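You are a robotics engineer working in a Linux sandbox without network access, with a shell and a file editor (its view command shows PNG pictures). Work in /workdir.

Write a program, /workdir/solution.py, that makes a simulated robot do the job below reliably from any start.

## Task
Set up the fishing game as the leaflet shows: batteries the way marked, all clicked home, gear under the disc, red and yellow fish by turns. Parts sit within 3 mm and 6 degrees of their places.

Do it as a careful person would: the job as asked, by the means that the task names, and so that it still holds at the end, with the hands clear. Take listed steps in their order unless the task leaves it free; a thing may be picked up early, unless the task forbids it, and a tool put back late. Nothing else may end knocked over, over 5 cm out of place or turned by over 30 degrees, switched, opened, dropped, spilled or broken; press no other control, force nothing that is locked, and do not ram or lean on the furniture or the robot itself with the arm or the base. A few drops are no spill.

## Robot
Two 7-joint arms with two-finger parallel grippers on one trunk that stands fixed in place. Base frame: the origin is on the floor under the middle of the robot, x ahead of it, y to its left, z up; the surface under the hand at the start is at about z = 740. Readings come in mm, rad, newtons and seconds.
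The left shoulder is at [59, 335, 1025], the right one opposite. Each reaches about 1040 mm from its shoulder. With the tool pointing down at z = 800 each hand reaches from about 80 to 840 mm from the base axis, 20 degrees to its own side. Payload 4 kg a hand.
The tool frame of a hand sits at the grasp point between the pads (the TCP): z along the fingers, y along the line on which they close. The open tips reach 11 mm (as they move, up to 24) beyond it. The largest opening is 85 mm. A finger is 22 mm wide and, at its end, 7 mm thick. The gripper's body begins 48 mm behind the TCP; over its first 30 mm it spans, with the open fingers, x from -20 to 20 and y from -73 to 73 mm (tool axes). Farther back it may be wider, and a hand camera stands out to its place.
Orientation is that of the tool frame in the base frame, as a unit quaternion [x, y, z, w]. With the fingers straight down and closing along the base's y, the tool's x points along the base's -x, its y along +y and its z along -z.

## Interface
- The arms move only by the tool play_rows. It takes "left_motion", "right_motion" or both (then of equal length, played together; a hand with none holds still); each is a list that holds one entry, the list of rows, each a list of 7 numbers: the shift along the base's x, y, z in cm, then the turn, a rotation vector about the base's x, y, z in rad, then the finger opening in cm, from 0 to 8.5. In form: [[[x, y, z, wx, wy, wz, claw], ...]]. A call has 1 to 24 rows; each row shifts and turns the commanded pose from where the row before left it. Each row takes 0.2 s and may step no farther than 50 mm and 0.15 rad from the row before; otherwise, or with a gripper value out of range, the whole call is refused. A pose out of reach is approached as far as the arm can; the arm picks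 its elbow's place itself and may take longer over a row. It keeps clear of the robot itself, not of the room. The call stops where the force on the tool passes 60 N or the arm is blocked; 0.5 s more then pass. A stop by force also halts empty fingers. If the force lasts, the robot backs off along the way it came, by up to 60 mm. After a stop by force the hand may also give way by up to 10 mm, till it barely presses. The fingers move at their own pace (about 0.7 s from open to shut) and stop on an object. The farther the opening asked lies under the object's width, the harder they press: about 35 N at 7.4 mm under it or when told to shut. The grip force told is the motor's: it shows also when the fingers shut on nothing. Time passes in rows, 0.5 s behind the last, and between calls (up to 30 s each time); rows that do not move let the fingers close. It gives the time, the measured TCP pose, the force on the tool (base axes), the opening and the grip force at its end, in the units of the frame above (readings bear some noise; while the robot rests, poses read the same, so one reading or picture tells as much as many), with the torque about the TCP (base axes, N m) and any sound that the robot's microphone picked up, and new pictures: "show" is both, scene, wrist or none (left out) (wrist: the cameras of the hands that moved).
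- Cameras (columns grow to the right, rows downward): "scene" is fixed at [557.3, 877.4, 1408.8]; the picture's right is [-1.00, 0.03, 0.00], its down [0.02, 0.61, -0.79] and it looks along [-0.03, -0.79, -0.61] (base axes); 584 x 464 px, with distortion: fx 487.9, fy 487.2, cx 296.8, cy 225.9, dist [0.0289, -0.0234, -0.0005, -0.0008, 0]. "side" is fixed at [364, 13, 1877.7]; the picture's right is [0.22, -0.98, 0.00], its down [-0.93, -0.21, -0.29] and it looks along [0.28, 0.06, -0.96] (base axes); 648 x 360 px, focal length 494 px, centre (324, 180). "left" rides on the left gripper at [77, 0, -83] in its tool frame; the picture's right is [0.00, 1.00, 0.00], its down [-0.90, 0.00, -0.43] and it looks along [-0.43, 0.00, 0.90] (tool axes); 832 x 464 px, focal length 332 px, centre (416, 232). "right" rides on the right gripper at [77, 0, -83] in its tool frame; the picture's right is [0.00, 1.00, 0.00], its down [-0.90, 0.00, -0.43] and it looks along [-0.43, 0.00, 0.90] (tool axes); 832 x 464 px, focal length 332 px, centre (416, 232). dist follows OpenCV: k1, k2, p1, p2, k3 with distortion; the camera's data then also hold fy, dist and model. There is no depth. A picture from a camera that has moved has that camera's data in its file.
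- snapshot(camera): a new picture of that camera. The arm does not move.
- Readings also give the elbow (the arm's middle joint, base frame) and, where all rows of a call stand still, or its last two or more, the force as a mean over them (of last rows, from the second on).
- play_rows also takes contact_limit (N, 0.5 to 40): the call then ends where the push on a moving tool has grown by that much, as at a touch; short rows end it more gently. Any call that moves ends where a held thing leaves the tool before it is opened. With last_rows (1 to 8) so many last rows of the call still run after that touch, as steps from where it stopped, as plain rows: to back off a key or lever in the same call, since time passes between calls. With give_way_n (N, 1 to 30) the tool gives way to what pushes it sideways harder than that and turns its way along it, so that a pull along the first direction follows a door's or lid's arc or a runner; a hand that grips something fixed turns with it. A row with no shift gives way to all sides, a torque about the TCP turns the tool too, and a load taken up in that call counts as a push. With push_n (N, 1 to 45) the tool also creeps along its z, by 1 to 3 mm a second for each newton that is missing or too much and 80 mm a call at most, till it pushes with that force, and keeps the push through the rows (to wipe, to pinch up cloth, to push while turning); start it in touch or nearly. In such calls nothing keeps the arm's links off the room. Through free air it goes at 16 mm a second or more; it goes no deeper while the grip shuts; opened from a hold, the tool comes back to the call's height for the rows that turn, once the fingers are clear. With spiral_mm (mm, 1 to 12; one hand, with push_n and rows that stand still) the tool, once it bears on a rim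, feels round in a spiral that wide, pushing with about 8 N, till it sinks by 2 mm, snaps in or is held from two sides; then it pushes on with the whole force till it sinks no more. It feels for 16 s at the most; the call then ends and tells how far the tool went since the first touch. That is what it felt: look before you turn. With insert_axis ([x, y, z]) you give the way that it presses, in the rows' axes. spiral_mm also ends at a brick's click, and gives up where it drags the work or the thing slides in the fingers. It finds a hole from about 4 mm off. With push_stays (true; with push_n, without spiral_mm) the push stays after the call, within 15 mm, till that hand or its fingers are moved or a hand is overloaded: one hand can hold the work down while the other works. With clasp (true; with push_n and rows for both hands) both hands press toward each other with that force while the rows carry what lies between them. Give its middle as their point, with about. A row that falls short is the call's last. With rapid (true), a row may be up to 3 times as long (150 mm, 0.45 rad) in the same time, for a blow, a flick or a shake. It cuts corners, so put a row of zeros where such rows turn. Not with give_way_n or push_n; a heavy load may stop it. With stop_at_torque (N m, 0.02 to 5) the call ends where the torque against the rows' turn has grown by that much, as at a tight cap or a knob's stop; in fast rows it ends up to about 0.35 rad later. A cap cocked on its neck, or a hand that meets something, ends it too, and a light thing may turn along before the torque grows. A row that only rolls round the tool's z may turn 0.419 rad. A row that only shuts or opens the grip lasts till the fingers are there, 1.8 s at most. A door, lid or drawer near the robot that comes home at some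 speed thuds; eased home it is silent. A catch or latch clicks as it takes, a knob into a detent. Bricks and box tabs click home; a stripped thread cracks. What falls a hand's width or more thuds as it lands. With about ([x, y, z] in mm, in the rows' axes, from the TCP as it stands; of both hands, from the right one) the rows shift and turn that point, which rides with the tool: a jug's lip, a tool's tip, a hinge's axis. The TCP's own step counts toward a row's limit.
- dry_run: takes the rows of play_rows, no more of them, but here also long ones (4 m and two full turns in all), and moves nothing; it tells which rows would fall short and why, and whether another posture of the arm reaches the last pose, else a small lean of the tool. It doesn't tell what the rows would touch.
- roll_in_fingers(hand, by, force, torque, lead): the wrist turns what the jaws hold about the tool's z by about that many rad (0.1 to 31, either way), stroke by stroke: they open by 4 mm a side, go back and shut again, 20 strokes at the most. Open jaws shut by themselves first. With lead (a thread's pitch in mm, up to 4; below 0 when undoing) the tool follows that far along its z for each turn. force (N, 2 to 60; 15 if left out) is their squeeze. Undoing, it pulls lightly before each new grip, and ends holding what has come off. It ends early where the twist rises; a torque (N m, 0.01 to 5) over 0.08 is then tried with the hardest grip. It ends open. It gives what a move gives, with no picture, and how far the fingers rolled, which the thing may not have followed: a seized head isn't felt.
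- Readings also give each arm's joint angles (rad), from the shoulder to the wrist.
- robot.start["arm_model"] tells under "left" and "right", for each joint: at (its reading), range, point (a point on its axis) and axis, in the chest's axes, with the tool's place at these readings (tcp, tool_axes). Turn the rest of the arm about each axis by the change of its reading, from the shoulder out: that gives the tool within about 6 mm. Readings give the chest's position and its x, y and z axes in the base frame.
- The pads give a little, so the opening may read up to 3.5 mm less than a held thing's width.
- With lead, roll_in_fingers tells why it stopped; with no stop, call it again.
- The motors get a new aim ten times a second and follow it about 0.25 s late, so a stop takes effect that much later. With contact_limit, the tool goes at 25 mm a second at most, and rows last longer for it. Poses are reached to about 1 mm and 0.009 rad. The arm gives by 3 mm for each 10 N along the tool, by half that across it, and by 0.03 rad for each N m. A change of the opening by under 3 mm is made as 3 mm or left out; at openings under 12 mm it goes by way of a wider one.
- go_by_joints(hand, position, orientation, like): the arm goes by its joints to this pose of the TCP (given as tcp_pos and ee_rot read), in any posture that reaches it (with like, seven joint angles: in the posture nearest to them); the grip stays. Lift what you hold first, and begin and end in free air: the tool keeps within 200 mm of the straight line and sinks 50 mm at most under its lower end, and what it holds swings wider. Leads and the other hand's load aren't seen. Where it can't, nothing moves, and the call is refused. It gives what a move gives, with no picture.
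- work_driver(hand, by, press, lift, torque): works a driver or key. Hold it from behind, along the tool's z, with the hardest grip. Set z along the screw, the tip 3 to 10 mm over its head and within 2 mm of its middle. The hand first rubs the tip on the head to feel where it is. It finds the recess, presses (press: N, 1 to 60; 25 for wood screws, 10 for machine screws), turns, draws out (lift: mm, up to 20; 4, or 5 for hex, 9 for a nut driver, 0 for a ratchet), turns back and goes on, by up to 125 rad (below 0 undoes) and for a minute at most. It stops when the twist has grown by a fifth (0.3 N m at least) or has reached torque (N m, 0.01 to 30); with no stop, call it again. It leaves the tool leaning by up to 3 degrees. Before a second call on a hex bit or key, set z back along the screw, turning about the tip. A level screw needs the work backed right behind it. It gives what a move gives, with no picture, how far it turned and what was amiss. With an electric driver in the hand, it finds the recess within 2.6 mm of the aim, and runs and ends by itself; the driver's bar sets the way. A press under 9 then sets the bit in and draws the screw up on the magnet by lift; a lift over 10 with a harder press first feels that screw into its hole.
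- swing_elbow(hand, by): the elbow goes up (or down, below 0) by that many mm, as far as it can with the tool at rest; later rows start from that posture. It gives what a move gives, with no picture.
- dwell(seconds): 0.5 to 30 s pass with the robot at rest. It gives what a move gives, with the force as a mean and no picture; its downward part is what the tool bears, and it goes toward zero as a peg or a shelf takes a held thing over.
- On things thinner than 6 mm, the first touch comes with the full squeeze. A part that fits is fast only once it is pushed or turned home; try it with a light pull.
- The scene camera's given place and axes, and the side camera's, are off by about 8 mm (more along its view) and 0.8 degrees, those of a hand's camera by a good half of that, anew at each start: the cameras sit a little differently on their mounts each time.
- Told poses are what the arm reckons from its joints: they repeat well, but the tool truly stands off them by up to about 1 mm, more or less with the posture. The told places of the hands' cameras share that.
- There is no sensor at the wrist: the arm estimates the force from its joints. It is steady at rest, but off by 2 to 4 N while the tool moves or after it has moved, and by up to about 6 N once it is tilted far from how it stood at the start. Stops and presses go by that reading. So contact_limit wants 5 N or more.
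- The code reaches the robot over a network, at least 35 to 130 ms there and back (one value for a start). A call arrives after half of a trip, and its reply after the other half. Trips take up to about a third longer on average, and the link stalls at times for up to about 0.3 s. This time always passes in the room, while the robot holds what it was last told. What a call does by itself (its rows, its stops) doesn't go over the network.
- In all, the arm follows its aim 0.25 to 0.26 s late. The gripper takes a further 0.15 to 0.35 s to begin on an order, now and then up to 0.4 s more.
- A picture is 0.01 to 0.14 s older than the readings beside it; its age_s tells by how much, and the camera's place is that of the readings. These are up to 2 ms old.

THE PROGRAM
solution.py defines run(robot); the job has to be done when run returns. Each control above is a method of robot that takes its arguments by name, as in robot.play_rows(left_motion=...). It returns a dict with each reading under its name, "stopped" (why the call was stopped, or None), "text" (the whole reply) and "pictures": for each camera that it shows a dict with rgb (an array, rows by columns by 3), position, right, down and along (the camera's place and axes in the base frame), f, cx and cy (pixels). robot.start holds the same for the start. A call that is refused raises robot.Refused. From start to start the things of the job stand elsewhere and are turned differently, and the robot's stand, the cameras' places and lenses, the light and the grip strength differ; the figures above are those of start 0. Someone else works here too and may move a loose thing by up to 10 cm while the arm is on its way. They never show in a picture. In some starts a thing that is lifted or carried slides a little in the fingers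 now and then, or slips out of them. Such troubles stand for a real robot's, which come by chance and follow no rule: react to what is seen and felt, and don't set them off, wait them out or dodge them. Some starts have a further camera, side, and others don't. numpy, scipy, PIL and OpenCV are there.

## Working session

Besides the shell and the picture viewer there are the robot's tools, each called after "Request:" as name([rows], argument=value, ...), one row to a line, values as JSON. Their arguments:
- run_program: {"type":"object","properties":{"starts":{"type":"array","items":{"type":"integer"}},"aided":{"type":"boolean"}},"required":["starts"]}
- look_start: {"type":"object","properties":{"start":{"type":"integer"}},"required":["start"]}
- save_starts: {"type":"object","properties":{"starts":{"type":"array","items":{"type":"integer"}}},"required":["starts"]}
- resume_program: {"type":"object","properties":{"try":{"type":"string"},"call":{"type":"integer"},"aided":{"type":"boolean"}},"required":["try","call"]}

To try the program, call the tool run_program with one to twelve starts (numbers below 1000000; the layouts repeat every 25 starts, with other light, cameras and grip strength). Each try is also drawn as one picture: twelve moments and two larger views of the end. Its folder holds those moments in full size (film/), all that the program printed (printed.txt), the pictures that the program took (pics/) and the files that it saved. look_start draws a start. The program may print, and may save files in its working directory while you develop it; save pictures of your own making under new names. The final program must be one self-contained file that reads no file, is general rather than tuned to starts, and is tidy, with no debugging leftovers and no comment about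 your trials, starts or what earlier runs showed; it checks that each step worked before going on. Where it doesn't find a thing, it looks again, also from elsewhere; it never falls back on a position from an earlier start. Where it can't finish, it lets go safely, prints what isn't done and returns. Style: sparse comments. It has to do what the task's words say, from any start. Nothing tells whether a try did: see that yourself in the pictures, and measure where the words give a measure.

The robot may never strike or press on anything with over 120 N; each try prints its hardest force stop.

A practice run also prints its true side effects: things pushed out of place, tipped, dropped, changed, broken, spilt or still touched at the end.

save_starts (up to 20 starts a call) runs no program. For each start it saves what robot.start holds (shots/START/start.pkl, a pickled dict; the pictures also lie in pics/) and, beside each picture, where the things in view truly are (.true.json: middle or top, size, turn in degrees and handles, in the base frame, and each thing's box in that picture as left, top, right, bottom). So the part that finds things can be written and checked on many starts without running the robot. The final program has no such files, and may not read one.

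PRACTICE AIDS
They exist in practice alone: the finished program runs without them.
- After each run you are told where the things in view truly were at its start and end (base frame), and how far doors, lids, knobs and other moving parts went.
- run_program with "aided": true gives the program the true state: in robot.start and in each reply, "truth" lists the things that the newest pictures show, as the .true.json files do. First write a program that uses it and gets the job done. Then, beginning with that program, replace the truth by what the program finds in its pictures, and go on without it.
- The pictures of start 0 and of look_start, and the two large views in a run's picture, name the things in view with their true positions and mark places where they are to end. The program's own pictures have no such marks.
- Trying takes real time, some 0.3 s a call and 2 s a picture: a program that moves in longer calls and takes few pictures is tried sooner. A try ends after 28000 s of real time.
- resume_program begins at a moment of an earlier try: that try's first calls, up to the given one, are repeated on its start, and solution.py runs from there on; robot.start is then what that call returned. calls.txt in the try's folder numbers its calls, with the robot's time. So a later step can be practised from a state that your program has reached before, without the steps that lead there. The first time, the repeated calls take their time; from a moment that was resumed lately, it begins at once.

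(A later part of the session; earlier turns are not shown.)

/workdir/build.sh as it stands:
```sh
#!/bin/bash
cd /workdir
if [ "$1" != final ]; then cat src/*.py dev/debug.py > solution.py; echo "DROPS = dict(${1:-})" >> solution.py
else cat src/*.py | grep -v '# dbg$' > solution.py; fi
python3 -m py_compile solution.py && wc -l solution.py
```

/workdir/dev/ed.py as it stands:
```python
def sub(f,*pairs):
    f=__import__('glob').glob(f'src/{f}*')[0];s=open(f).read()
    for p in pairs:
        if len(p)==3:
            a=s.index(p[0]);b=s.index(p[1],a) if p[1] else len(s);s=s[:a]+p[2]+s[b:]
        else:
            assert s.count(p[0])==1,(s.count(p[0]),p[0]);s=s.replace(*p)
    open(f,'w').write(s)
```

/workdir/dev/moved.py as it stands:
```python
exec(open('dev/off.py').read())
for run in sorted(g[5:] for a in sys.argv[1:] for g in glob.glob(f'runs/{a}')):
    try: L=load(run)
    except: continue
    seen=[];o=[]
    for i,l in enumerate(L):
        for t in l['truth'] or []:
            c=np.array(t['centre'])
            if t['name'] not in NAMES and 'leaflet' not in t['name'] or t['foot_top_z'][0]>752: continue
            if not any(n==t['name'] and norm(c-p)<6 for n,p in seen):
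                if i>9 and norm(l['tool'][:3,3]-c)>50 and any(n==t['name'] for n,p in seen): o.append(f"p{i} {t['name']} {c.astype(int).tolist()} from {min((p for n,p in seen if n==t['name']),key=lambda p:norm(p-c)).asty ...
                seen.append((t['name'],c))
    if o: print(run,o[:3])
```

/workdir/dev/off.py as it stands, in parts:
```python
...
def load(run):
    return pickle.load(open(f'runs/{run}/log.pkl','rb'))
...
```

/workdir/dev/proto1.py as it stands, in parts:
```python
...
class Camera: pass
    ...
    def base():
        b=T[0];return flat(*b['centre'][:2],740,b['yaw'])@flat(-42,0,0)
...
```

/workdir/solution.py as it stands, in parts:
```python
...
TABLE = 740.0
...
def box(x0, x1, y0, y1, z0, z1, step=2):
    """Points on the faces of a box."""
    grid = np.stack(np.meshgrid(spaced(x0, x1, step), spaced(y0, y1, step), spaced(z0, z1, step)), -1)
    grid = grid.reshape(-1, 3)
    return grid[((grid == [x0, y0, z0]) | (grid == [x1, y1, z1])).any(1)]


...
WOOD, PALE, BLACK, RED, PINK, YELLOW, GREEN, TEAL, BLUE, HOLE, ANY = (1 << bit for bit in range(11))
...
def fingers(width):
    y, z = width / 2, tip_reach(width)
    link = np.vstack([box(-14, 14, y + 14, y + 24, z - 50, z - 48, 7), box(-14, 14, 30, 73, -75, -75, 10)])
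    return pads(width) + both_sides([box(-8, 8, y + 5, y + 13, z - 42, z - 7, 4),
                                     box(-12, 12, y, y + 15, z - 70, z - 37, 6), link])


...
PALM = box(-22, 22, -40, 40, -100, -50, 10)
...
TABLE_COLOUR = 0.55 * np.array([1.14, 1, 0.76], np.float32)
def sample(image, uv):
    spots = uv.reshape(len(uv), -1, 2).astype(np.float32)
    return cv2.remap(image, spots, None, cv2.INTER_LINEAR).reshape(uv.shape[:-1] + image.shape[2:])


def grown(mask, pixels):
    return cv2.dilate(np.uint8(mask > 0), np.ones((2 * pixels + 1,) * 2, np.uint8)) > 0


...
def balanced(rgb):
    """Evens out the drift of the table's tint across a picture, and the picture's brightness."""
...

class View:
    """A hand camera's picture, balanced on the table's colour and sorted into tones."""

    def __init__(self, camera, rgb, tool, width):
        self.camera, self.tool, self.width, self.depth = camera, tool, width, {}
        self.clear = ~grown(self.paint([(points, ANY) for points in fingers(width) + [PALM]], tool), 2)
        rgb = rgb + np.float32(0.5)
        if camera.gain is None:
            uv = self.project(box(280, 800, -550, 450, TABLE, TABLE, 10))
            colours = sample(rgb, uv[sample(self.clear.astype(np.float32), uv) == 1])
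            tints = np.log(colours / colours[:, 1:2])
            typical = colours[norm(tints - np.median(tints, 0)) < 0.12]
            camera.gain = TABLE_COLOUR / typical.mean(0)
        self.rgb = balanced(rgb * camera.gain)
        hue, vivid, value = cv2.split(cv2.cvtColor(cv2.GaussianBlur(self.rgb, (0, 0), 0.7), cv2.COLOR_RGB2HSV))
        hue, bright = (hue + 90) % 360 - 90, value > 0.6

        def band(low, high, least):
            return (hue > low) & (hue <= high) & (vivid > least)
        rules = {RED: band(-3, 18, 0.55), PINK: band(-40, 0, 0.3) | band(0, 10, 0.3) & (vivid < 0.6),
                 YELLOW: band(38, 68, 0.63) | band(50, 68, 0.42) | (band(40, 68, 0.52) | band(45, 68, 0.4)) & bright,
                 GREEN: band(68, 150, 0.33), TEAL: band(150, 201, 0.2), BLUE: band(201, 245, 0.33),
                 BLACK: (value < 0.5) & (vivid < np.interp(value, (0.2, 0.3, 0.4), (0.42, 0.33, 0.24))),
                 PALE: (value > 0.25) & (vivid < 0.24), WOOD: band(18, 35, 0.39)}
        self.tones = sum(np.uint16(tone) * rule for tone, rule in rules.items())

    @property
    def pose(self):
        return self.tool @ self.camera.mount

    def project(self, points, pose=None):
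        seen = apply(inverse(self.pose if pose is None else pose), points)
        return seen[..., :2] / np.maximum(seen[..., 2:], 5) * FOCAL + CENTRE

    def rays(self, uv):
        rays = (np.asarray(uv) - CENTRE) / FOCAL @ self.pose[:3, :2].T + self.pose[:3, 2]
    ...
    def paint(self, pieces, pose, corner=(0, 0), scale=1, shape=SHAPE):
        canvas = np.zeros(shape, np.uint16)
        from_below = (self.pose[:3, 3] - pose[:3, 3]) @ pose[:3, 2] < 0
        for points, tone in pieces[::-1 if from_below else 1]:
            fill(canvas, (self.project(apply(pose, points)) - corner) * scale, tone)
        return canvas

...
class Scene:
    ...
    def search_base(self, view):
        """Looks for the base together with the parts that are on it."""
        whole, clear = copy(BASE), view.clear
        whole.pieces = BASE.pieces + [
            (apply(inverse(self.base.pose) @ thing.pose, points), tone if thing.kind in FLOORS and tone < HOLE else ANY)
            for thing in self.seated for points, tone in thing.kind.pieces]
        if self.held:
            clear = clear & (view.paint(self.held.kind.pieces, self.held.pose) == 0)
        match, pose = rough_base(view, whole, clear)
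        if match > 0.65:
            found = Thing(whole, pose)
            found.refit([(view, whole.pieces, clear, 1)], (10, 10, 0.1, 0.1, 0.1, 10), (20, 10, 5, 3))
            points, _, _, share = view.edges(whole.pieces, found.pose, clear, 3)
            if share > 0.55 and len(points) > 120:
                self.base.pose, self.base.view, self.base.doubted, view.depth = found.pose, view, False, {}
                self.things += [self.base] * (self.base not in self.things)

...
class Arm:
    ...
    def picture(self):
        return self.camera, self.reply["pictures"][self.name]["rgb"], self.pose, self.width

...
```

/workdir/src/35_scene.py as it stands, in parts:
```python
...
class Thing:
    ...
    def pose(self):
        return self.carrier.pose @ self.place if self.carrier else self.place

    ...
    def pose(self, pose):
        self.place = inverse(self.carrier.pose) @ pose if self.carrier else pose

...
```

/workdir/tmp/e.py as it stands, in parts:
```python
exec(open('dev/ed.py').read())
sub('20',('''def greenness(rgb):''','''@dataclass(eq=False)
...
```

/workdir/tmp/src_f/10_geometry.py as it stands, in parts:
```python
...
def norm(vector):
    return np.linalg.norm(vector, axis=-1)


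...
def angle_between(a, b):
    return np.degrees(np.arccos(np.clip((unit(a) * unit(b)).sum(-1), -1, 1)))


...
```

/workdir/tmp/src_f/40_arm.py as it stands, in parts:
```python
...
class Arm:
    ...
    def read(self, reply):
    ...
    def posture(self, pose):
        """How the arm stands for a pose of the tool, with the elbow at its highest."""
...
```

```bash
cd /workdir && export OMP_NUM_THREADS=1 && sed -n '60,72p;200,212p' tmp/mon.txt; python dev/moved.py '024*' | cut -c1-200 | head -50; cut -c1-230 runs/024_start507/out.txt | sed -n '1,60p'
```

```text
09:10:10
Mem:            3984        2182        1447          13         597        1802
  RSS CMD
09:10:40
Mem:            3984        2334        1292          13         599        1649
  RSS CMD
Mem:            3984        3660         118          13         449         324
  RSS CMD
09:22:10
Mem:            3984        3711         112          13         404         272
  RSS CMD
09:22:40
Mem:            3984        3364         475          13         394         620
024_start418 ['p20 round battery [796, -195, 753] from [779, -189, 753]', 'p46 battery cover [530, -308, 758] from [651, -517, 758]', 'p73 pond disc [592, 117, 776] from [596, 204, 760]']
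024_start502 ['p19 round battery [699, -136, 753] from [692, -199, 753]', 'p60 red toy fish [563, 141, 752] from [722, 60, 760]', 'p90 red toy fish [542, 119, 760] from [563, 141, 752]']
024_start504 ['p25 battery cover [612, -482, 758] from [536, -518, 758]', 'p29 battery cover [585, -269, 771] from [612, -482, 758]', 'p53 toy fishing rod [615, 120, 810] from [640, -246, 820]']
024_start506 ['p46 drive gear [654, -162, 745] from [696, -363, 745]', 'p60 pond disc [538, 220, 760] from [585, 305, 760]', 'p91 red toy fish [734, 189, 752] from [759, 191, 760]']
024_start507 ['p14 round battery [101, -38, 165] from [488, 28, 753]', 'p36 round battery [469, 45, 753] from [470, 45, 767]', 'p101 battery cover [459, 58, 758] from [429, -69, 758]']
024_start509 ['p51 hub cap [666, 74, 749] from [812, -13, 749]', 'p61 red toy fish [722, 270, 760] from [739, 221, 760]', 'p97 yellow toy fish [647, 370, 752] from [679, 342, 760]']
024_start511 ['p22 round battery [456, -250, 753] from [442, -243, 753]', 'p44 drive gear [435, -437, 753] from [500, -327, 745]', 'p97 drive gear [459, -276, 753] from [500, -327, 745]']
024_start516 ['p21 round battery [736, -118, 754] from [802, -162, 753]', 'p38 battery cover [501, -287, 758] from [421, -348, 758]', 'p80 battery cover [513, 75, 775] from [512, 74, 788]']
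24s p6 c8 calibrated left [ 71.2  -0.4 -80. ]
47s p9 c14 calibrated right [ 81.1  -3.2 -86.8]
47s p9 c14    scene +base[634.  20. 776.]t0 +disc[498. 323. 761.]t0 +battery[490.  29. 753.]t90 +red fish[576. 526. 760.]t0 +red fish[754. 236. 760.]t0 +red fish[772. 389. 760.]t0 +yellow fish[530. 504. 760.]t0 +yellow fish[572. 4
47s p9 c14    scene +holder[ 636. -211.  760.]t0 +cover[429. -68. 758.]t0 +battery[ 637. -398.  753.]t90 +hub cap[ 459. -167.  749.]t0 +rod[ 695. -204.  820.]t0 +rod[ 675. -256.  820.]t0 +gear[ 539. -331.  746.]t0
47s p9 c14   plan battery 0.6 (0.2s) left w 25.6 [488.2  27.8 772.7] yaw 159 tilt 0 -> seat [616.6 107.9 801.9] yaw 90 tilt 0 | thing [488.2  27.8 752.7] yaw 159 tilt 90 TRUE d[ 0.2 -0.2 -0.3] yaw 159.0 tilt 0
72s p10 c16   plan battery 0.1 (0.1s) left w 25.6 [488.4  28.7 772.7] yaw 158 tilt 0 -> seat [617.  109.4 802.1] yaw 90 tilt 0 | thing [488.4  28.7 752.7] yaw 158 tilt 90 TRUE d[ 0.4  0.7 -0.3] yaw 159.0 tilt 0
75s p11 c18   plan battery 0.1 (0.1s) left w 25.6 [488.   28.8 772.6] yaw 159 tilt 0 -> seat [616.8 109.7 802.2] yaw 90 tilt 0 | thing [488.   28.8 752.7] yaw 159 tilt 90 TRUE d[ 0.   0.8 -0.3] yaw 159.0 tilt 0
83s p13 c22    held [487.1  29.5 752.6] yaw 158 tilt 90 TRUE d[ 0.1  0.5 -0.4] yaw 159.0 tilt 1
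84s p13 c23  took w 25.6
84s p13 c23 INJECT battery
90s p13 c25 TROUBLE in line_up the battery has slipped out of the fingers [590.8  93.  840.2] yaw 104 tilt 0 w 16.4
112s p17 c31   HUNT battery [590.  94. 820.] (14s)
112s p17 c31   plan battery 0.8 (0.0s) right w 25.6 [ 637.1 -400.3  773.8] yaw -128 tilt 10 -> seat [617.2 106.5 803.2] yaw -90 tilt 10 | thing [ 638.2 -398.9  752.8] yaw 52 tilt 90 TRUE d[-0.8 -0.9 -0.2] yaw 53.0 tilt 0
138s p18 c34   plan battery 0.4 (0.0s) right w 25.6 [ 637.5 -400.4  773.8] yaw -127 tilt 10 -> seat [617.2 106.5 803.2] yaw -90 tilt 10 | thing [ 638.6 -399.   752.7] yaw 53 tilt 90 TRUE d[-0.4 -1.  -0.3] yaw 53.0 tilt 0
142s p19 c36   plan battery 0.4 (0.1s) right w 25.6 [ 637.7 -401.   773.8] yaw -127 tilt 10 -> seat [617.2 106.5 803.2] yaw -90 tilt 10 | thing [ 638.8 -399.5  752.7] yaw 53 tilt 90 TRUE d[-0.2 -1.5 -0.3] yaw 53.0 tilt 0
149s p21 c40    held [ 638.3 -399.7  752.5] yaw 53 tilt 90 TRUE d[-0.7 -1.7 -0.5] yaw 53.0 tilt 0
151s p21 c41  took w 25.6
156s p22 c42    STOP stopped in row 22 (right hand): the held thing left the tool; the commanded pose is now the measured one
156s p22 c42 TROUBLE in line_up the battery has slipped out of the fingers [615.3 102.4 865.9] yaw -90 tilt 10 w 16.0
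161s p23 c44    scene +red fish[611.   8. 780.]t0
165s p24 c45    scene +red fish[599.  10. 780.]t0
179s p26 c48    scene -red fish[616.   8. 780.] +hub cap[603.  24. 769.]t180
179s p26 c48  in_place False battery [-1, 0, -2, 0, -3, 0, -4, 0]
190s p28 c50    scene +battery[609.  25. 784.]t0
199s p29 c52   HUNT battery [617. 107. 781.] (5s) 0.58 askew False [609.1  24.6 783.6] yaw -107 tilt 0 TRUE d[ 0.1 -1.4 -1.4] yaw 45.0 tilt 90
199s p29 c52   plan battery 7.5 (0.5s) right w 25.6 [613.8  16.  803.2] yaw 118 tilt 40 -> TABLE [454.8  58.3 762.6] yaw 135 tilt 50 | thing [609.1  24.6 783.6] yaw -107 tilt 0 TRUE d[ 0.1 -1.4 -1.4] yaw 45.0 tilt 90
209s p30 c53   plan battery 7.4 (0.5s) right w 25.6 [612.6  16.6 803.5] yaw 110 tilt 40 -> TABLE [454.8  58.3 762.6] yaw 135 tilt 50 | thing [609.2  25.7 783.9] yaw -100 tilt 0 TRUE d[ 0.2 -0.3 -1.1] yaw 45.0 tilt 90
213s p31 c55   plan battery 7.4 (0.5s) right w 25.6 [611.8  15.9 803.6] yaw 104 tilt 40 -> TABLE [454.8  58.3 762.6] yaw 135 tilt 50 | thing [609.4  25.4 784. ] yaw -91 tilt 0 TRUE d[ 0.4 -0.6 -1. ] yaw 45.0 tilt 90
221s p33 c59    held [609.3  26.  784.6] yaw -91 tilt 0 TRUE d[ 0.3 -0.  -0.4] yaw -14.0 tilt 90
223s p33 c60  took w 25.6
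228s p34 c62    held SLID [-0.2  0.   0.3] -5.0 [468.9  44.4 825.8] yaw -47 tilt 85 TRUE d[-0.1 -0.6 -0.2] yaw 135.0 tilt 23
232s p35 c64    held SLID [-0.2  0.   0.3] -5.0 [469.   44.1 766.2] yaw -45 tilt 90 TRUE d[-1.  -0.9 -0.8] yaw 135.0 tilt 23
232s p35 c64   lined 1.5 [289.0, 0.63] [631.1 -25.1 739.6] yaw 90 tilt 0 TRUE d[-1.2 -2.1  0.1] yaw 90.0 tilt 0
241s p36 c69  put battery short -0.1 TRUE d[ 0.3 -1.1 -0.3] yaw 135.0 tilt 23
241s p36 c69   plan battery 0.8 (0.1s) left w 25.6 [469.3  43.9 772.6] yaw 135 tilt 0 -> seat [615.9 106.3 801.6] yaw 90 tilt 0 | thing [469.3  43.9 752.7] yaw -45 tilt 90 TRUE d[ 0.3 -1.1 -0.3] yaw 135.0 tilt 23
254s p37 c73   plan battery 0.1 (0.1s) left w 25.6 [469.9  45.6 772.7] yaw 134 tilt 0 -> seat [617.5 109.9 801.8] yaw 90 tilt 0 | thing [469.9  45.6 752.7] yaw -46 tilt 90 TRUE d[ 0.9  0.6 -0.3] yaw 135.0 tilt 23
257s p38 c75   plan battery 0.1 (0.1s) left w 25.6 [469.6  46.  772.6] yaw 135 tilt 0 -> seat [617.5 110.2 802.1] yaw 91 tilt 0 | thing [469.6  46.  752.7] yaw -45 tilt 90 TRUE d[ 0.6  1.  -0.3] yaw 135.0 tilt 23
265s p40 c79    held [470.1  45.5 752.7] yaw -46 tilt 90 TRUE d[ 1.1 -0.5 -0.3] yaw 134.0 tilt 22
266s p40 c80  took w 25.6
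270s p41 c81    held [618.2 110.5 820.4] yaw -90 tilt 90 TRUE d[0.2 0.5 0.4] yaw 90.0 tilt 22
273s p42 c83    held [618.1 108.9 804. ] yaw -90 tilt 90 TRUE d[ 1.1 -0.1 -0. ] yaw 91.0 tilt 22
273s p42 c83   lined 0.0 [232.0, 0.95] [633.7 -21.8 740.1] yaw 90 tilt 0 TRUE d[1.3 1.2 0.6] yaw 90.0 tilt 0
282s p43 c88  put battery short -0.1 TRUE d[ 0.2  0.2 -0. ] yaw 91.0 tilt 21
285s p44 c89  in_place True battery [1, 0, 2, 0]
296s p45 c92    TEXT heard: snap
298s p46 c94  press True short 0.2 TRUE d[ 0.6 -0.1  0.1] yaw 91.0 tilt 29
298s p46 c94 DONE battery cpu 43
388s p60 c115   HUNT battery [720 140] (5s) 0.58 askew False [617.1 107.3 772.4] yaw -90 tilt 90 TRUE d[ 0.1 -1.7 -0.6] yaw 91.0 tilt 29
400s p60 c117    STOP stopped in row 3 (right hand): the arm was blocked (upper arm on something outside); the commanded pose is now the measured one
400s p60 c117 TROUBLE in approach the right arm stopped short [ 438.5 -465.4  982.5] yaw -101 tilt 1 w 29.2
405s p60 c119    swing_elbow [-24.  16.  -5. 100.   1.  63.  97.]
487s p75 c138   HUNT battery [ 420 -430] (0s) 0.58 askew False [616.7 108.  772.7] yaw -89 tilt 90 TRUE d[-0.3 -1.  -0.3] yaw 91.0 tilt 29
505s p78 c142   HUNT battery [ 720 -430] (0s) 0.58 askew False [616.7 108.  772.7] yaw -89 tilt 90 TRUE d[-0.3 -1.  -0.3] yaw 91.0 tilt 29
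524s p81 c146   HUNT battery [ 420 -140] (0s) 0.58 askew False [616.5 107.4 772.5] yaw -90 tilt 90 TRUE d[-0.5 -1.6 -0.5] yaw 91.0 tilt 29
542s p84 c150   HUNT battery [ 720 -140] (0s) 0.58 askew False [617.5 107.4 772.7] yaw -90 tilt 90 TRUE d[ 0.5 -1.6 -0.3] yaw 91.0 tilt 29
560s p86 c155    swing_elbow [ 15.  24. -17. 106.   9.  52. 102.]
568s p87 c157   HUNT battery [420 140] (0s) 0.58 askew False [618.  107.9 772.6] yaw -90 tilt 90 TRUE d[ 1.  -1.1 -0.4] yaw 91.0 tilt 29
586s p90 c161   HUNT battery [720 140] (6s) 0.58 askew False [617.4 108.4 772.7] yaw -90 tilt 90 TRUE d[ 0.4 -0.6 -0.3] yaw 91.0 tilt 29
610s p93 c165   HUNT battery [420 430] (0s) 0.58 askew False [617.4 108.4 772.7] yaw -90 tilt 90 TRUE d[ 0.4 -0.6 -0.3] yaw 91.0 tilt 29
628s p96 c169   HUNT battery [720 430] (0s) 0.58 askew False [617.6 106.5 772.8] yaw -90 tilt 90 TRUE d[ 0.6 -2.5 -0.2] yaw 91.0 tilt 29
```

```bash
cd /workdir && export OMP_NUM_THREADS=1 && python - <<'E'
import pickle,numpy as np
np.set_printoptions(precision=0,suppress=True,linewidth=200)
S,C=pickle.load(open('runs/024_start507/calls.pkl','rb'))
for i in list(range(66,74))+list(range(114,120)):
    n,k,r=C[i];print(i,n,[ (x,len(k[x][0])) for x in k if 'motion' in x],np.array(r['right_tcp_pos']),np.array(r['right_elbow']),np.degrees(r['right_joint angles']),r['stopped'] and r['stopped'][:30])
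E
grep -l "blocked" runs/*/out.txt | xargs grep -c blocked; grep -h "blocked" runs/*/out.txt | cut -c1-140; sed -n '/INJECT cover/,/DONE cover/p' runs/024_start504/out.txt | grep -v "   held\|  lined" | cut -c1-250 | head -50
```

```text
66 play_rows [('right_motion', 3)] [455.  58. 762.] [ 131.   63. 1158.] [  81.   71.   25.   68.   28.   69. -128.] None
67 play_rows [('right_motion', 4)] [455.  58. 777.] [ 129.   59. 1169.] [  81.   70.   25.   69.   28.   70. -128.] None
68 play_rows [('right_motion', 5)] [456.  58. 817.] [ 122.   49. 1196.] [  81.   65.   26.   70.   28.   71. -126.] None
69 play_rows [('right_motion', 8)] [447. -77. 887.] [ 151.  -81. 1352.] [ 71.  39.  19. 102.  37.  55. -93.] None
70 play_rows [('right_motion', 8)] [ 433. -294.  949.] [ 138. -327. 1438.] [  6.  11. -17. 119.  32.  46.  -6.] None
71 play_rows [('right_motion', 9)] [ 419. -511.  980.] [ 130. -479. 1412.] [-62.  24. -49.  98.  19.  67.  98.] None
72 play_rows [('left_motion', 21)] [ 419. -511.  980.] [ 130. -478. 1412.] [-62.  23. -49.  98.  19.  67.  98.] None
73 play_rows [('left_motion', 4)] [ 419. -511.  980.] [ 131. -478. 1412.] [-62.  23. -49.  98.  19.  67.  98.] None
114 play_rows [('right_motion', 10)] [676. 108. 902.] [ 387. -129. 1198.] [  32.   66.  -16.   24.   15.   80. -113.] None
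115 play_rows [('right_motion', 24)] [ 451. -434.  981.] [ 156. -516. 1390.] [-60.  31. -67.  99.  29.  69.  56.] None
116 play_rows [('right_motion', 3)] [ 438. -465.  982.] [ 141. -534. 1384.] [-66.  32. -70.  99.  32.  72.  67.] stopped in row 3 (right hand):
117 play_rows [('right_motion', 3)] [ 438. -466.  982.] [ 141. -534. 1384.] [-66.  32. -70.  99.  32.  72.  67.] None
118 swing_elbow [] [ 438. -466.  982.] [ 164. -382. 1429.] [-24.  16.  -5. 100.   1.  63.  97.] None
119 play_rows [('right_motion', 5)] [ 438. -466.  982.] [ 164. -382. 1429.] [-24.  16.  -5. 100.   1.  63.  97.] None
runs/015_start200/out.txt:6
runs/020_start335/out.txt:1
runs/024_start507/out.txt:1
1518s p186 c460    STOP stopped in row 15 (right hand): the arm was blocked (upper arm on something outside); the commanded pose is now the 
1520s p186 c461    STOP stopped in row 4 (right hand): the arm was blocked (upper arm on something outside); the commanded pose is now the m
1522s p186 c462    STOP stopped in row 4 (right hand): the arm was blocked (upper arm on something outside); the commanded pose is now the m
1530s p187 c464    STOP stopped in row 14 (right hand): the arm was blocked (upper arm on something outside); the commanded pose is now the 
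1532s p187 c465    STOP stopped in row 4 (right hand): the arm was blocked (upper arm on something outside); the commanded pose is now the m
1534s p187 c466    STOP stopped in row 4 (right hand): the arm was blocked (upper arm on something outside); the commanded pose is now the m
1126s p179 c342    STOP stopped in row 24 (right hand): the arm was blocked (upper arm on something outside); the commanded pose is now the 
400s p60 c117    STOP stopped in row 3 (right hand): the arm was blocked (upper arm on something outside); the commanded pose is now the mea
160s p28 c59 INJECT cover
168s p28 c61 TROUBLE in line_up the cover has slipped out of the fingers [582.7 -97.  858. ] yaw -173 tilt 0 w 4.1
172s p29 c63    scene -holder[ 590. -274.  760.] +cover[ 580. -296.  758.]t0
184s p31 c66    swing_elbow [ 17.  43. -14.  71.  10.  67. 103.]
192s p32 c68   HUNT cover [582. -97. 826.] (28s) 0.6 askew True [ 558.  -290.2  778.4] yaw -171 tilt 5 TRUE d[-27.6 -19.9 -10.6] yaw 40.0 tilt 174
192s p32 c68   plan cover 21.3 (1.0s) right w 65.6 [ 556.9 -283.9  773.4] yaw 99 tilt 55 -> TABLE [ 513.  -254.1  781.1] yaw -90 tilt 31 | thing [ 558.  -290.2  778.4] yaw -171 tilt 5 TRUE d[-27.6 -19.9 -10.6] yaw 40.0 tilt 174
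226s p32 c70    swing_elbow [  43.   49.   20.   81.   25.   69. -121.]
227s p33 c71    scene +yellow fish[ 616. -269.  752.]t88
227s p33 c71   plan cover inf (1.4s) [ 562.8 -278.6  778.4] yaw 97 tilt 5
236s p34 c73   plan cover 20.7 (0.8s) right w 70 [ 569.5 -287.   773.7] yaw 90 tilt 45 -> TABLE [ 380.  -338.9  776.4] yaw 90 tilt 41 | thing [ 569.6 -291.   778.5] yaw 90 tilt 5 TRUE d[-15.8 -20.6 -10.5] yaw 40.0 tilt 174
242s p35 c75    scene +yellow fish[ 618. -266.  752.]t88
242s p35 c75   plan cover inf (1.3s) [ 559.5 -283.7  778.5] yaw 90 tilt 5
251s p36 c77   plan cover 21.9 (0.8s) right w 70 [ 570.4 -286.3  773.1] yaw 90 tilt 50 -> TABLE [ 380.  -338.3  777.1] yaw 90 tilt 36 | thing [ 570.6 -291.   778.5] yaw 90 tilt 5 TRUE d[-14.9 -20.6 -10.5] yaw 40.0 tilt 174
257s p37 c79   plan cover inf (1.3s) [ 559.9 -282.9  778.5] yaw 89 tilt 9
268s p38 c82    scene +rod[ 639. -246.  810.]t0
268s p38 c82   plan cover inf (1.4s) [ 559.9 -282.9  778.5] yaw 89 tilt 9
280s p39 c86 TROUBLE in take the fingers did not close on the rod [ 641.8 -304.5  879.2] yaw -144 tilt 10 w 18.0
295s p42 c91    swing_elbow [ -6.  45. -17.  68.  13.  69. 102.]
304s p43 c93   HUNT rod [ 641. -303.  810.] (9s) 0.67 askew True [ 642.4 -302.   743.8] yaw 165 tilt 0 TRUE d[ 2.4 -0.9 -6.2] yaw -92.0 tilt 0
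318s p44 c94    scene +cover[ 561. -284.  775.]t90
318s p44 c94   plan cover inf (1.4s) [ 579.3 -283.9  775. ] yaw 175 tilt 90
326s p45 c96    scene +cover[ 625. -285.  758.]t180 +yellow fish[ 578. -232.  760.]t0 +rod[ 638. -243.  810.]t0
326s p45 c96   plan cover inf (2.6s) [ 579.3 -283.9  775. ] yaw 175 tilt 90 [ 625.3 -284.5  776. ] yaw -90 tilt 0
341s p46 c99    swing_elbow [  35.   49.    8.   68.   29.   84. -125.]
341s p46 c99   plan cover inf (2.6s) [ 588.3 -267.   775. ] yaw -179 tilt 90 [ 625.3 -284.5  776. ] yaw -90 tilt 0
353s p47 c102   plan cover inf (2.8s) [ 588.3 -267.   775. ] yaw -179 tilt 90 [ 625.3 -284.5  776. ] yaw -90 tilt 0
361s p48 c103   plan cover inf (2.8s) [ 588.3 -267.   775. ] yaw -179 tilt 90 [ 625.3 -284.5  776. ] yaw -90 tilt 0
376s p50 c108  took w 6.0
381s p51 c109    scene -red fish[794. -29. 752.] +red fish[792. -45. 760.]t0
394s p53 c116  put rod short -4.1 TRUE d[ 2.  -2.2 -0. ] yaw -140.0 tilt 0
394s p53 c116   plan cover inf (2.6s) [ 588.3 -267.   775. ] yaw -179 tilt 90 [ 625.3 -284.5  776. ] yaw -90 tilt 0
406s p53 c119    swing_elbow [-10.  32. -11.  90. -23.  43.  66.]
408s p54 c120   plan cover inf (2.7s) [ 588.3 -267.   775. ] yaw -179 tilt 90 [ 625.3 -284.5  776. ] yaw -90 tilt 0
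422s p56 c125  took w 5.3
443s p59 c135  put rod short -1.9 TRUE d[ 0.6 -2.7 -0. ] yaw -107.0 tilt 0
443s p59 c135   plan cover 28.0 (2.6s) right w 65.6 [ 623.9 -267.3  771.4] yaw -179 tilt 0 -> TABLE [ 705.2 -237.   771.4] yaw -180 tilt 0 | thing [ 623.9 -267.3  776. ] yaw -89 tilt 0 TRUE d[ 40.9   1.7 -13. ] yaw 40.0 tilt 171
452s p60 c138   plan cover 27.8 (1.3s) right w 65.6 [ 625.8 -267.1  771.4] yaw -180 tilt 0 -> TABLE [ 705.2 -237.   771.4] yaw -180 tilt 0 | thing [ 625.8 -267.1  776. ] yaw -90 tilt 0 TRUE d[ 42.8   1.9 -13. ] yaw 40.0 tilt 171
458s p61 c140   plan cover 27.8 (1.3s) right w 65.6 [ 626.8 -268.5  771.4] yaw -180 tilt 0 -> TABLE [ 705.2 -237.   771.4] yaw -180 tilt 0 | thing [ 626.8 -268.5  776. ] yaw -90 tilt 0 TRUE d[ 43.8   0.5 -13. ] yaw 40.0 tilt 171
462s p62 c142 TROUBLE in take the fingers met something above the cover [ 627.3 -268.4  792.6] yaw -180 tilt 0 w 79.2
469s p64 c145    scene +yellow fish[ 549. -280.  752.]t88
474s p65 c146    scene +yellow fish[ 572. -307.  752.]t88
483s p66 c148   HUNT cover [ 627. -266.  758.] (14s) 0.77 askew False [ 556.5 -279.8  778.5] yaw -79 tilt 11 TRUE d[-26.5 -13.5 -10.2] yaw 40.0 tilt 171
483s p66 c148   plan cover 20.3 (0.8s) right w 70 [ 557.7 -284.1  774.3] yaw 101 tilt 40 -> TABLE [ 483.5 -253.5  776.5] yaw 90 tilt 41 | thing [ 556.5 -279.8  778.5] yaw -79 tilt 11 TRUE d[-26.5 -13.5 -10.2] yaw 40.0 tilt 171
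503s p67 c150    scene +yellow fish[ 622. -249.  752.]t88
503s p67 c150   plan cover 19.6 (0.8s) right w 70 [ 565.4 -296.3  774.1] yaw 99 tilt 40 -> TABLE [ 498.3 -253.5  776.5] yaw 90 tilt 41 | thing [ 564.4 -292.   778.2] yaw -81 tilt 11 TRUE d[-18.7 -25.7 -10.5] yaw 40.0 tilt 171
506s p68 c151   plan cover 19.5 (0.8s) right w 70 [ 567.7 -298.3  774.3] yaw 96 tilt 40 -> TABLE [ 498.3 -253.5  776.5] yaw 90 tilt 41 | thing [ 566.9 -293.9  778.5] yaw -84 tilt 11 TRUE d[-16.3 -27.7 -10.2] yaw 40.0 tilt 171
511s p69 c153   plan cover 19.5 (0.8s) right w 70 [ 571.6 -304.9  774.3] yaw 95 tilt 40 -> TABLE [ 498.3 -253.5  776.5] yaw 90 tilt 41 | thing [ 570.9 -300.5  778.4] yaw -85 tilt 11 TRUE d[-12.4 -34.3 -10.3] yaw 40.0 tilt 171
516s p70 c155 TROUBLE in take the cover is not between the fingers [ 571.2 -305.2  774.4] yaw 94 tilt 40 w 82.8
522s p71 c158    scene +yellow fish[ 572. -235.  752.]t88
527s p72 c160    scene -yellow fish[ 628. -230.  752.]
```

```bash
cd /workdir && export OMP_NUM_THREADS=1 && python - <<'E'
import pickle,numpy as np,glob
np.set_printoptions(precision=0,suppress=True,linewidth=200)
for f in sorted(glob.glob('runs/0[12]*/calls.pkl')):
    try:S,C=pickle.load(open(f,'rb'))
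    except Exception: continue
    if not C: continue
    for n,k,r in C:
        if r['stopped'] and 'blocked' in r['stopped']: print('   BLOCK',f,r['right_elbow'],r['right_tcp_pos'])
    if f<'runs/021':continue
    E=np.array([r['right_elbow'] for n,k,r in C]);i=E[:,1].argmin();F=np.array([r['left_elbow'] for n,k,r in C]);j=F[:,1].argmax()
    print(f[5:17],E[i],np.array(C[i][2]['right_tcp_pos']),(E[:,1]<-500).sum(),F[j])
E
```

```text
   BLOCK runs/015_start200/calls.pkl [324.1, -584.0, 1232.1] [536.2, -300.1, 964.9]
   BLOCK runs/015_start200/calls.pkl [316.1, -591.9, 1233.0] [525.5, -310.2, 967.0]
   BLOCK runs/015_start200/calls.pkl [320.0, -584.0, 1237.2] [514.0, -293.3, 967.8]
   BLOCK runs/015_start200/calls.pkl [326.0, -585.0, 1229.0] [464.6, -296.4, 974.6]
   BLOCK runs/015_start200/calls.pkl [317.8, -592.9, 1228.0] [456.9, -307.4, 976.4]
   BLOCK runs/015_start200/calls.pkl [323.1, -584.0, 1232.9] [450.3, -293.1, 977.7]
   BLOCK runs/020_start335/calls.pkl [285.1, -625.0, 1224.0] [669.9, -411.0, 832.5]
021_start328 [ 177. -529. 1377.] [ 426. -338. 1092.] 1 [ 170.  375. 1428.]
021_start350 [ 323. -565. 1254.] [ 641. -282.  869.] 1 [ 425.  469. 1182.]
021_start361 [ 123. -525. 1392.] [ 421. -509.  979.] 3 [ 436.  502. 1101.]
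021_start367 [ 147. -426. 1425.] [ 420. -511.  980.] 0 [ 416.  512. 1155.]
022_start401 [ 298. -470. 1342.] [ 554. -293.  987.] 0 [ 441.  444. 1163.]
022_start403 [ 405. -404. 1254.] [ 675. -517.  931.] 0 [ 184.  357. 1426.]
022_start405 [ 121. -550. 1379.] [ 420. -510.  980.] 7 [ 365.  443. 1292.]
022_start406 [ 140. -454. 1419.] [ 421. -510.  980.] 0 [ 361.  417. 1306.]
022_start408 [ 135. -472. 1414.] [ 420. -510.  980.] 0 [ 459.  430. 1116.]
022_start410 [ 126. -496. 1406.] [ 419. -509.  980.] 0 [ 158.  401. 1428.]
022_start413 [ 305. -506. 1318.] [ 493. -580.  767.] 3 [ 313.  475. 1329.]
022_start421 [ 301. -547. 1294.] [ 546. -575.  789.] 6 [ 125.  513. 1398.]
022_start423 [ 142. -441. 1422.] [ 420. -511.  979.] 0 [ 150.  420. 1426.]
023_start400 [ 380. -491. 1246.] [ 735. -427.  774.] 0 [ 316.  498. 1313.]
023_start405 [ 120. -552. 1377.] [ 420. -510.  980.] 7 [ 365.  442. 1292.]
023_start415 [ 235. -435. 1393.] [ 418. -296.  867.] 0 [ 375.  447. 1279.]
023_start418 [ 405. -508. 1186.] [ 799. -361.  931.] 1 [ 391.  427. 1266.]
023_start419 [ 441. -421. 1179.] [ 772. -533.  768.] 0 [ 159.  402. 1427.]
023_start420 [ 151. -422. 1425.] [ 420. -511.  980.] 0 [ 329.  510. 1294.]
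023_start422 [ 138. -455. 1419.] [ 420. -509.  980.] 0 [ 294.  458. 1350.]
023_start424 [ 272. -524. 1333.] [ 514. -411.  858.] 1 [ 353.  456. 1299.]
024_start418 [ 427. -513. 1122.] [ 801. -365.  827.] 7 [ 158.  398. 1428.]
024_start502 [ 141. -445. 1421.] [ 420. -511.  980.] 0 [ 140.  446. 1421.]
024_start504 [ 294. -558. 1290.] [ 425. -291.  796.] 13 [ 154.  412. 1427.]
024_start506 [ 142. -442. 1422.] [ 419. -510.  981.] 0 [ 394.  481. 1232.]
   BLOCK runs/024_start507/calls.pkl [140.8, -534.1, 1384.1] [438.5, -465.4, 982.5]
024_start507 [ 141. -534. 1384.] [ 438. -465.  982.] 3 [ 330.  519. 1286.]
024_start509 [ 152. -420. 1425.] [ 421. -510.  980.] 0 [ 407.  495. 1197.]
024_start511 [ 272. -486. 1353.] [ 537. -324.  993.] 0 [ 127.  496. 1406.]
024_start516 [ 299. -526. 1310.] [ 503. -290.  772.] 12 [ 247.  407. 1394.]
```

View /workdir/runs/024_start507/film.png

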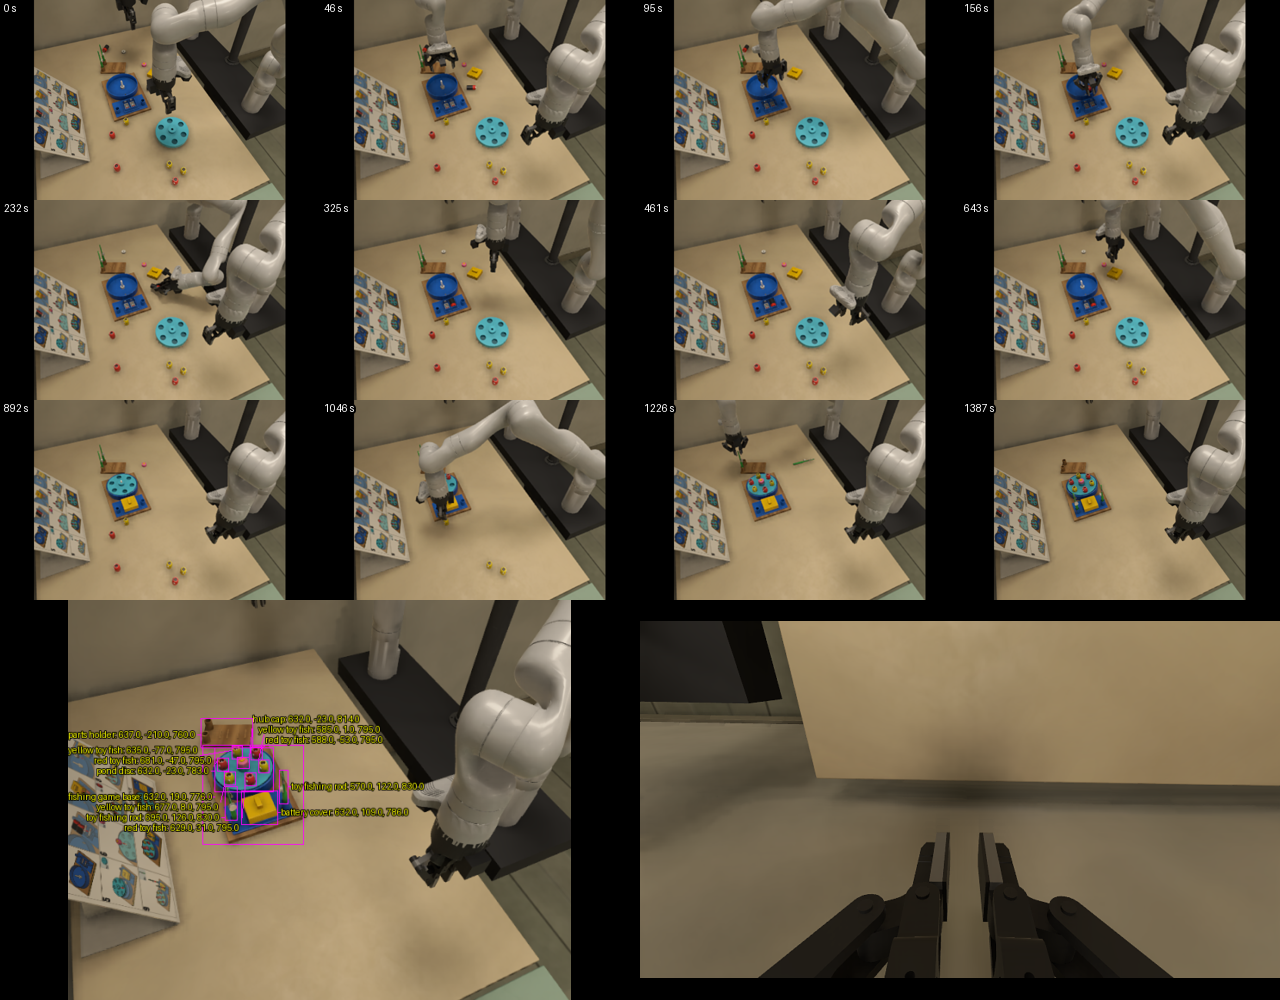

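```bash
cd /workdir && export OMP_NUM_THREADS=1 && python - <<'E'
exec(open('dev/off.py').read())
np.set_printoptions(precision=0,suppress=True,linewidth=200)
class R: pass
tot=0;cnt=np.zeros(4)
for f in sorted(glob.glob('runs/02[23]*/calls.pkl')):
    try:S,C=pickle.load(open(f,'rb'))
    except Exception: continue
    if not C: continue
    R.start=S;A={n:Arm(R,n) for n in('left','right')};tot+=1;prev={n:0 for n in A};pe={n:A[n].elbow for n in A}
    for n,k,r in C:
        if n!='play_rows': continue
        a=A['left' if 'left_motion' in k else 'right'];p0=a.pose;j0=a.joints;a.read(r);off=a.elbow-a.posture(a.pose).elbow
        d=norm(off)*np.sign(a.side*off[1])
        cnt+=[(d>t)&(prev[a.name]<=t) for t in(40,50,60,80)]
        if a.name=='right' and a.elbow[1]<-470 and pe['right'][1]>=-470: print(f[5:17],len(k['right_motion'][0]),'dev',round(prev['right']),'->',round(d),a.elbow,p0[:3,3],a.pose[:3,3],'tilt',round(angle_between(a.pose[:3,2],-Z)),j0[6].round(),a.joints[6].round())
        prev[a.name]=d;pe[a.name]=a.elbow
print(cnt/tot)
E
```

```text
022_start405 15 dev 82 -> 152 [ 293. -488. 1338.] [ 480. -440. 1047.] [ 580. -362. 1022.] tilt 0 -5.0 67.0
022_start408 6 dev 98 -> 92 [ 134. -472. 1414.] [ 579. -360. 1019.] [ 420. -509.  980.] tilt 0 76.0 99.0
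022_start410 6 dev 103 -> 99 [ 131. -478. 1412.] [ 580. -360. 1019.] [ 419. -510.  980.] tilt 0 75.0 98.0
022_start410 15 dev 34 -> 61 [ 418. -480. 1187.] [ 742. -134.  866.] [ 819. -437.  853.] tilt 20 -32.0 39.0
022_start410 19 dev 64 -> 119 [ 126. -496. 1406.] [ 610. -103.  902.] [ 419. -509.  980.] tilt 0 -41.0 94.0
022_start413 8 dev 28 -> 28 [ 280. -492. 1345.] [ 450. -490.  822.] [ 492. -581.  822.] tilt 0 63.0 69.0
022_start421 22 dev 33 -> 84 [ 280. -535. 1320.] [ 672. -145.  866.] [ 548. -574.  850.] tilt 0 -19.0 79.0
022_start421 5 dev 87 -> 90 [ 307. -473. 1334.] [ 565. -432.  900.] [ 564. -433.  848.] tilt 0 124.0 122.0
023_start400 6 dev 97 -> 90 [ 134. -470. 1415.] [ 581. -358. 1020.] [ 420. -510.  981.] tilt 0 76.0 99.0
023_start400 20 dev 69 -> 78 [ 333. -475. 1310.] [622.  10. 935.] [ 734. -427.  930.] tilt 20 47.0 23.0
023_start405 15 dev 83 -> 151 [ 292. -487. 1339.] [ 480. -439. 1047.] [ 580. -362. 1021.] tilt 0 -5.0 68.0
023_start418 8 dev 9 -> 40 [ 405. -508. 1186.] [ 706. -259.  962.] [ 799. -361.  931.] tilt 50 61.0 106.0
023_start418 6 dev 13 -> 20 [ 438. -478. 1136.] [ 805. -364.  931.] [ 803. -366.  862.] tilt 40 85.0 92.0
023_start424 18 dev 145 -> 159 [ 272. -524. 1333.] [463. -47. 935.] [ 514. -411.  858.] tilt 0 28.0 62.0
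[10.  9.  7.  4.]
```

```bash
cd /workdir && export OMP_NUM_THREADS=1 && python - <<'E'
exec(open('dev/ed.py').read())
sub('30',('class View:','        hue, vivid, value =','''class View:
    """A hand camera's picture. What is derived from it is kept for the latest few only."""

    def __init__(self, camera, raw, tool, width):
        self.camera, self.raw, self.tool, self.width = camera, raw, tool, width
        self.clear = ~grown(self.paint([(points, ANY) for points in fingers(width) + [PALM]], tool), 2)
        if camera.gain is None:
            uv = self.project(box(280, 800, -550, 450, TABLE, TABLE, 10))
            colours = sample(raw + np.float32(0.5), uv[sample(self.clear.astype(np.float32), uv) == 1])
            tints = np.log(colours / colours[:, 1:2])
            typical = colours[norm(tints - np.median(tints, 0)) < 0.12]
            camera.gain = TABLE_COLOUR / typical.mean(0)

    @property
    @lru_cache(3)
    def depth(self):
        """Depth pictures by thing."""
        return {}

    @property
    @lru_cache(4)
    def rgb(self):
        return balanced((self.raw + np.float32(0.5)) * self.camera.gain)

    @property
    @lru_cache(8)
    def tones(self):
'''),("        self.tones = sum(","        return sum("))
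sub('35',("""                self.base.pose, self.base.view, self.base.doubted, view.depth = found.pose, view, False, {}
""","""                self.base.pose, self.base.view, self.base.doubted = found.pose, view, False
                view.depth.clear()
"""))
E
grep -n "\.depth\b" src/* | cut -c1-160; ./build.sh final && python dev/replay.py solution.py 023_start400
```

```text
src/35_scene.py:292:            if other not in view.depth:
src/35_scene.py:293:                view.depth[other] = view.depths(apply(other.pose, other.kind.skin))
src/35_scene.py:294:        own = np.where(view.depth[thing] < 9999, view.depth[thing], norm(thing.middle - view.pose[:3, 3]))
src/35_scene.py:296:        nearest = np.min([own] + [view.depth[other] for other in others], axis=0)
src/35_scene.py:420:                view.depth.clear()
src/60_job.py:219:        del view.depth[thing]
src/60_job.py:318:            hover = shifted(plan.goal @ inverse(thing.place), (seat.depth + 14) * Z)
src/60_job.py:336:            entry = shifted(tool, (seat.depth + 4) * Z)
src/60_job.py:345:            self.go(shifted(tool, (seat.depth + 14) * Z), step=8, look=True)
2016 solution.py
import 89 logs 70
40 209; 80 220; 120 215; 160 224; 200 218; 240 227; 280 222; 
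replayed 317 317 peak 263 cpu 62
```

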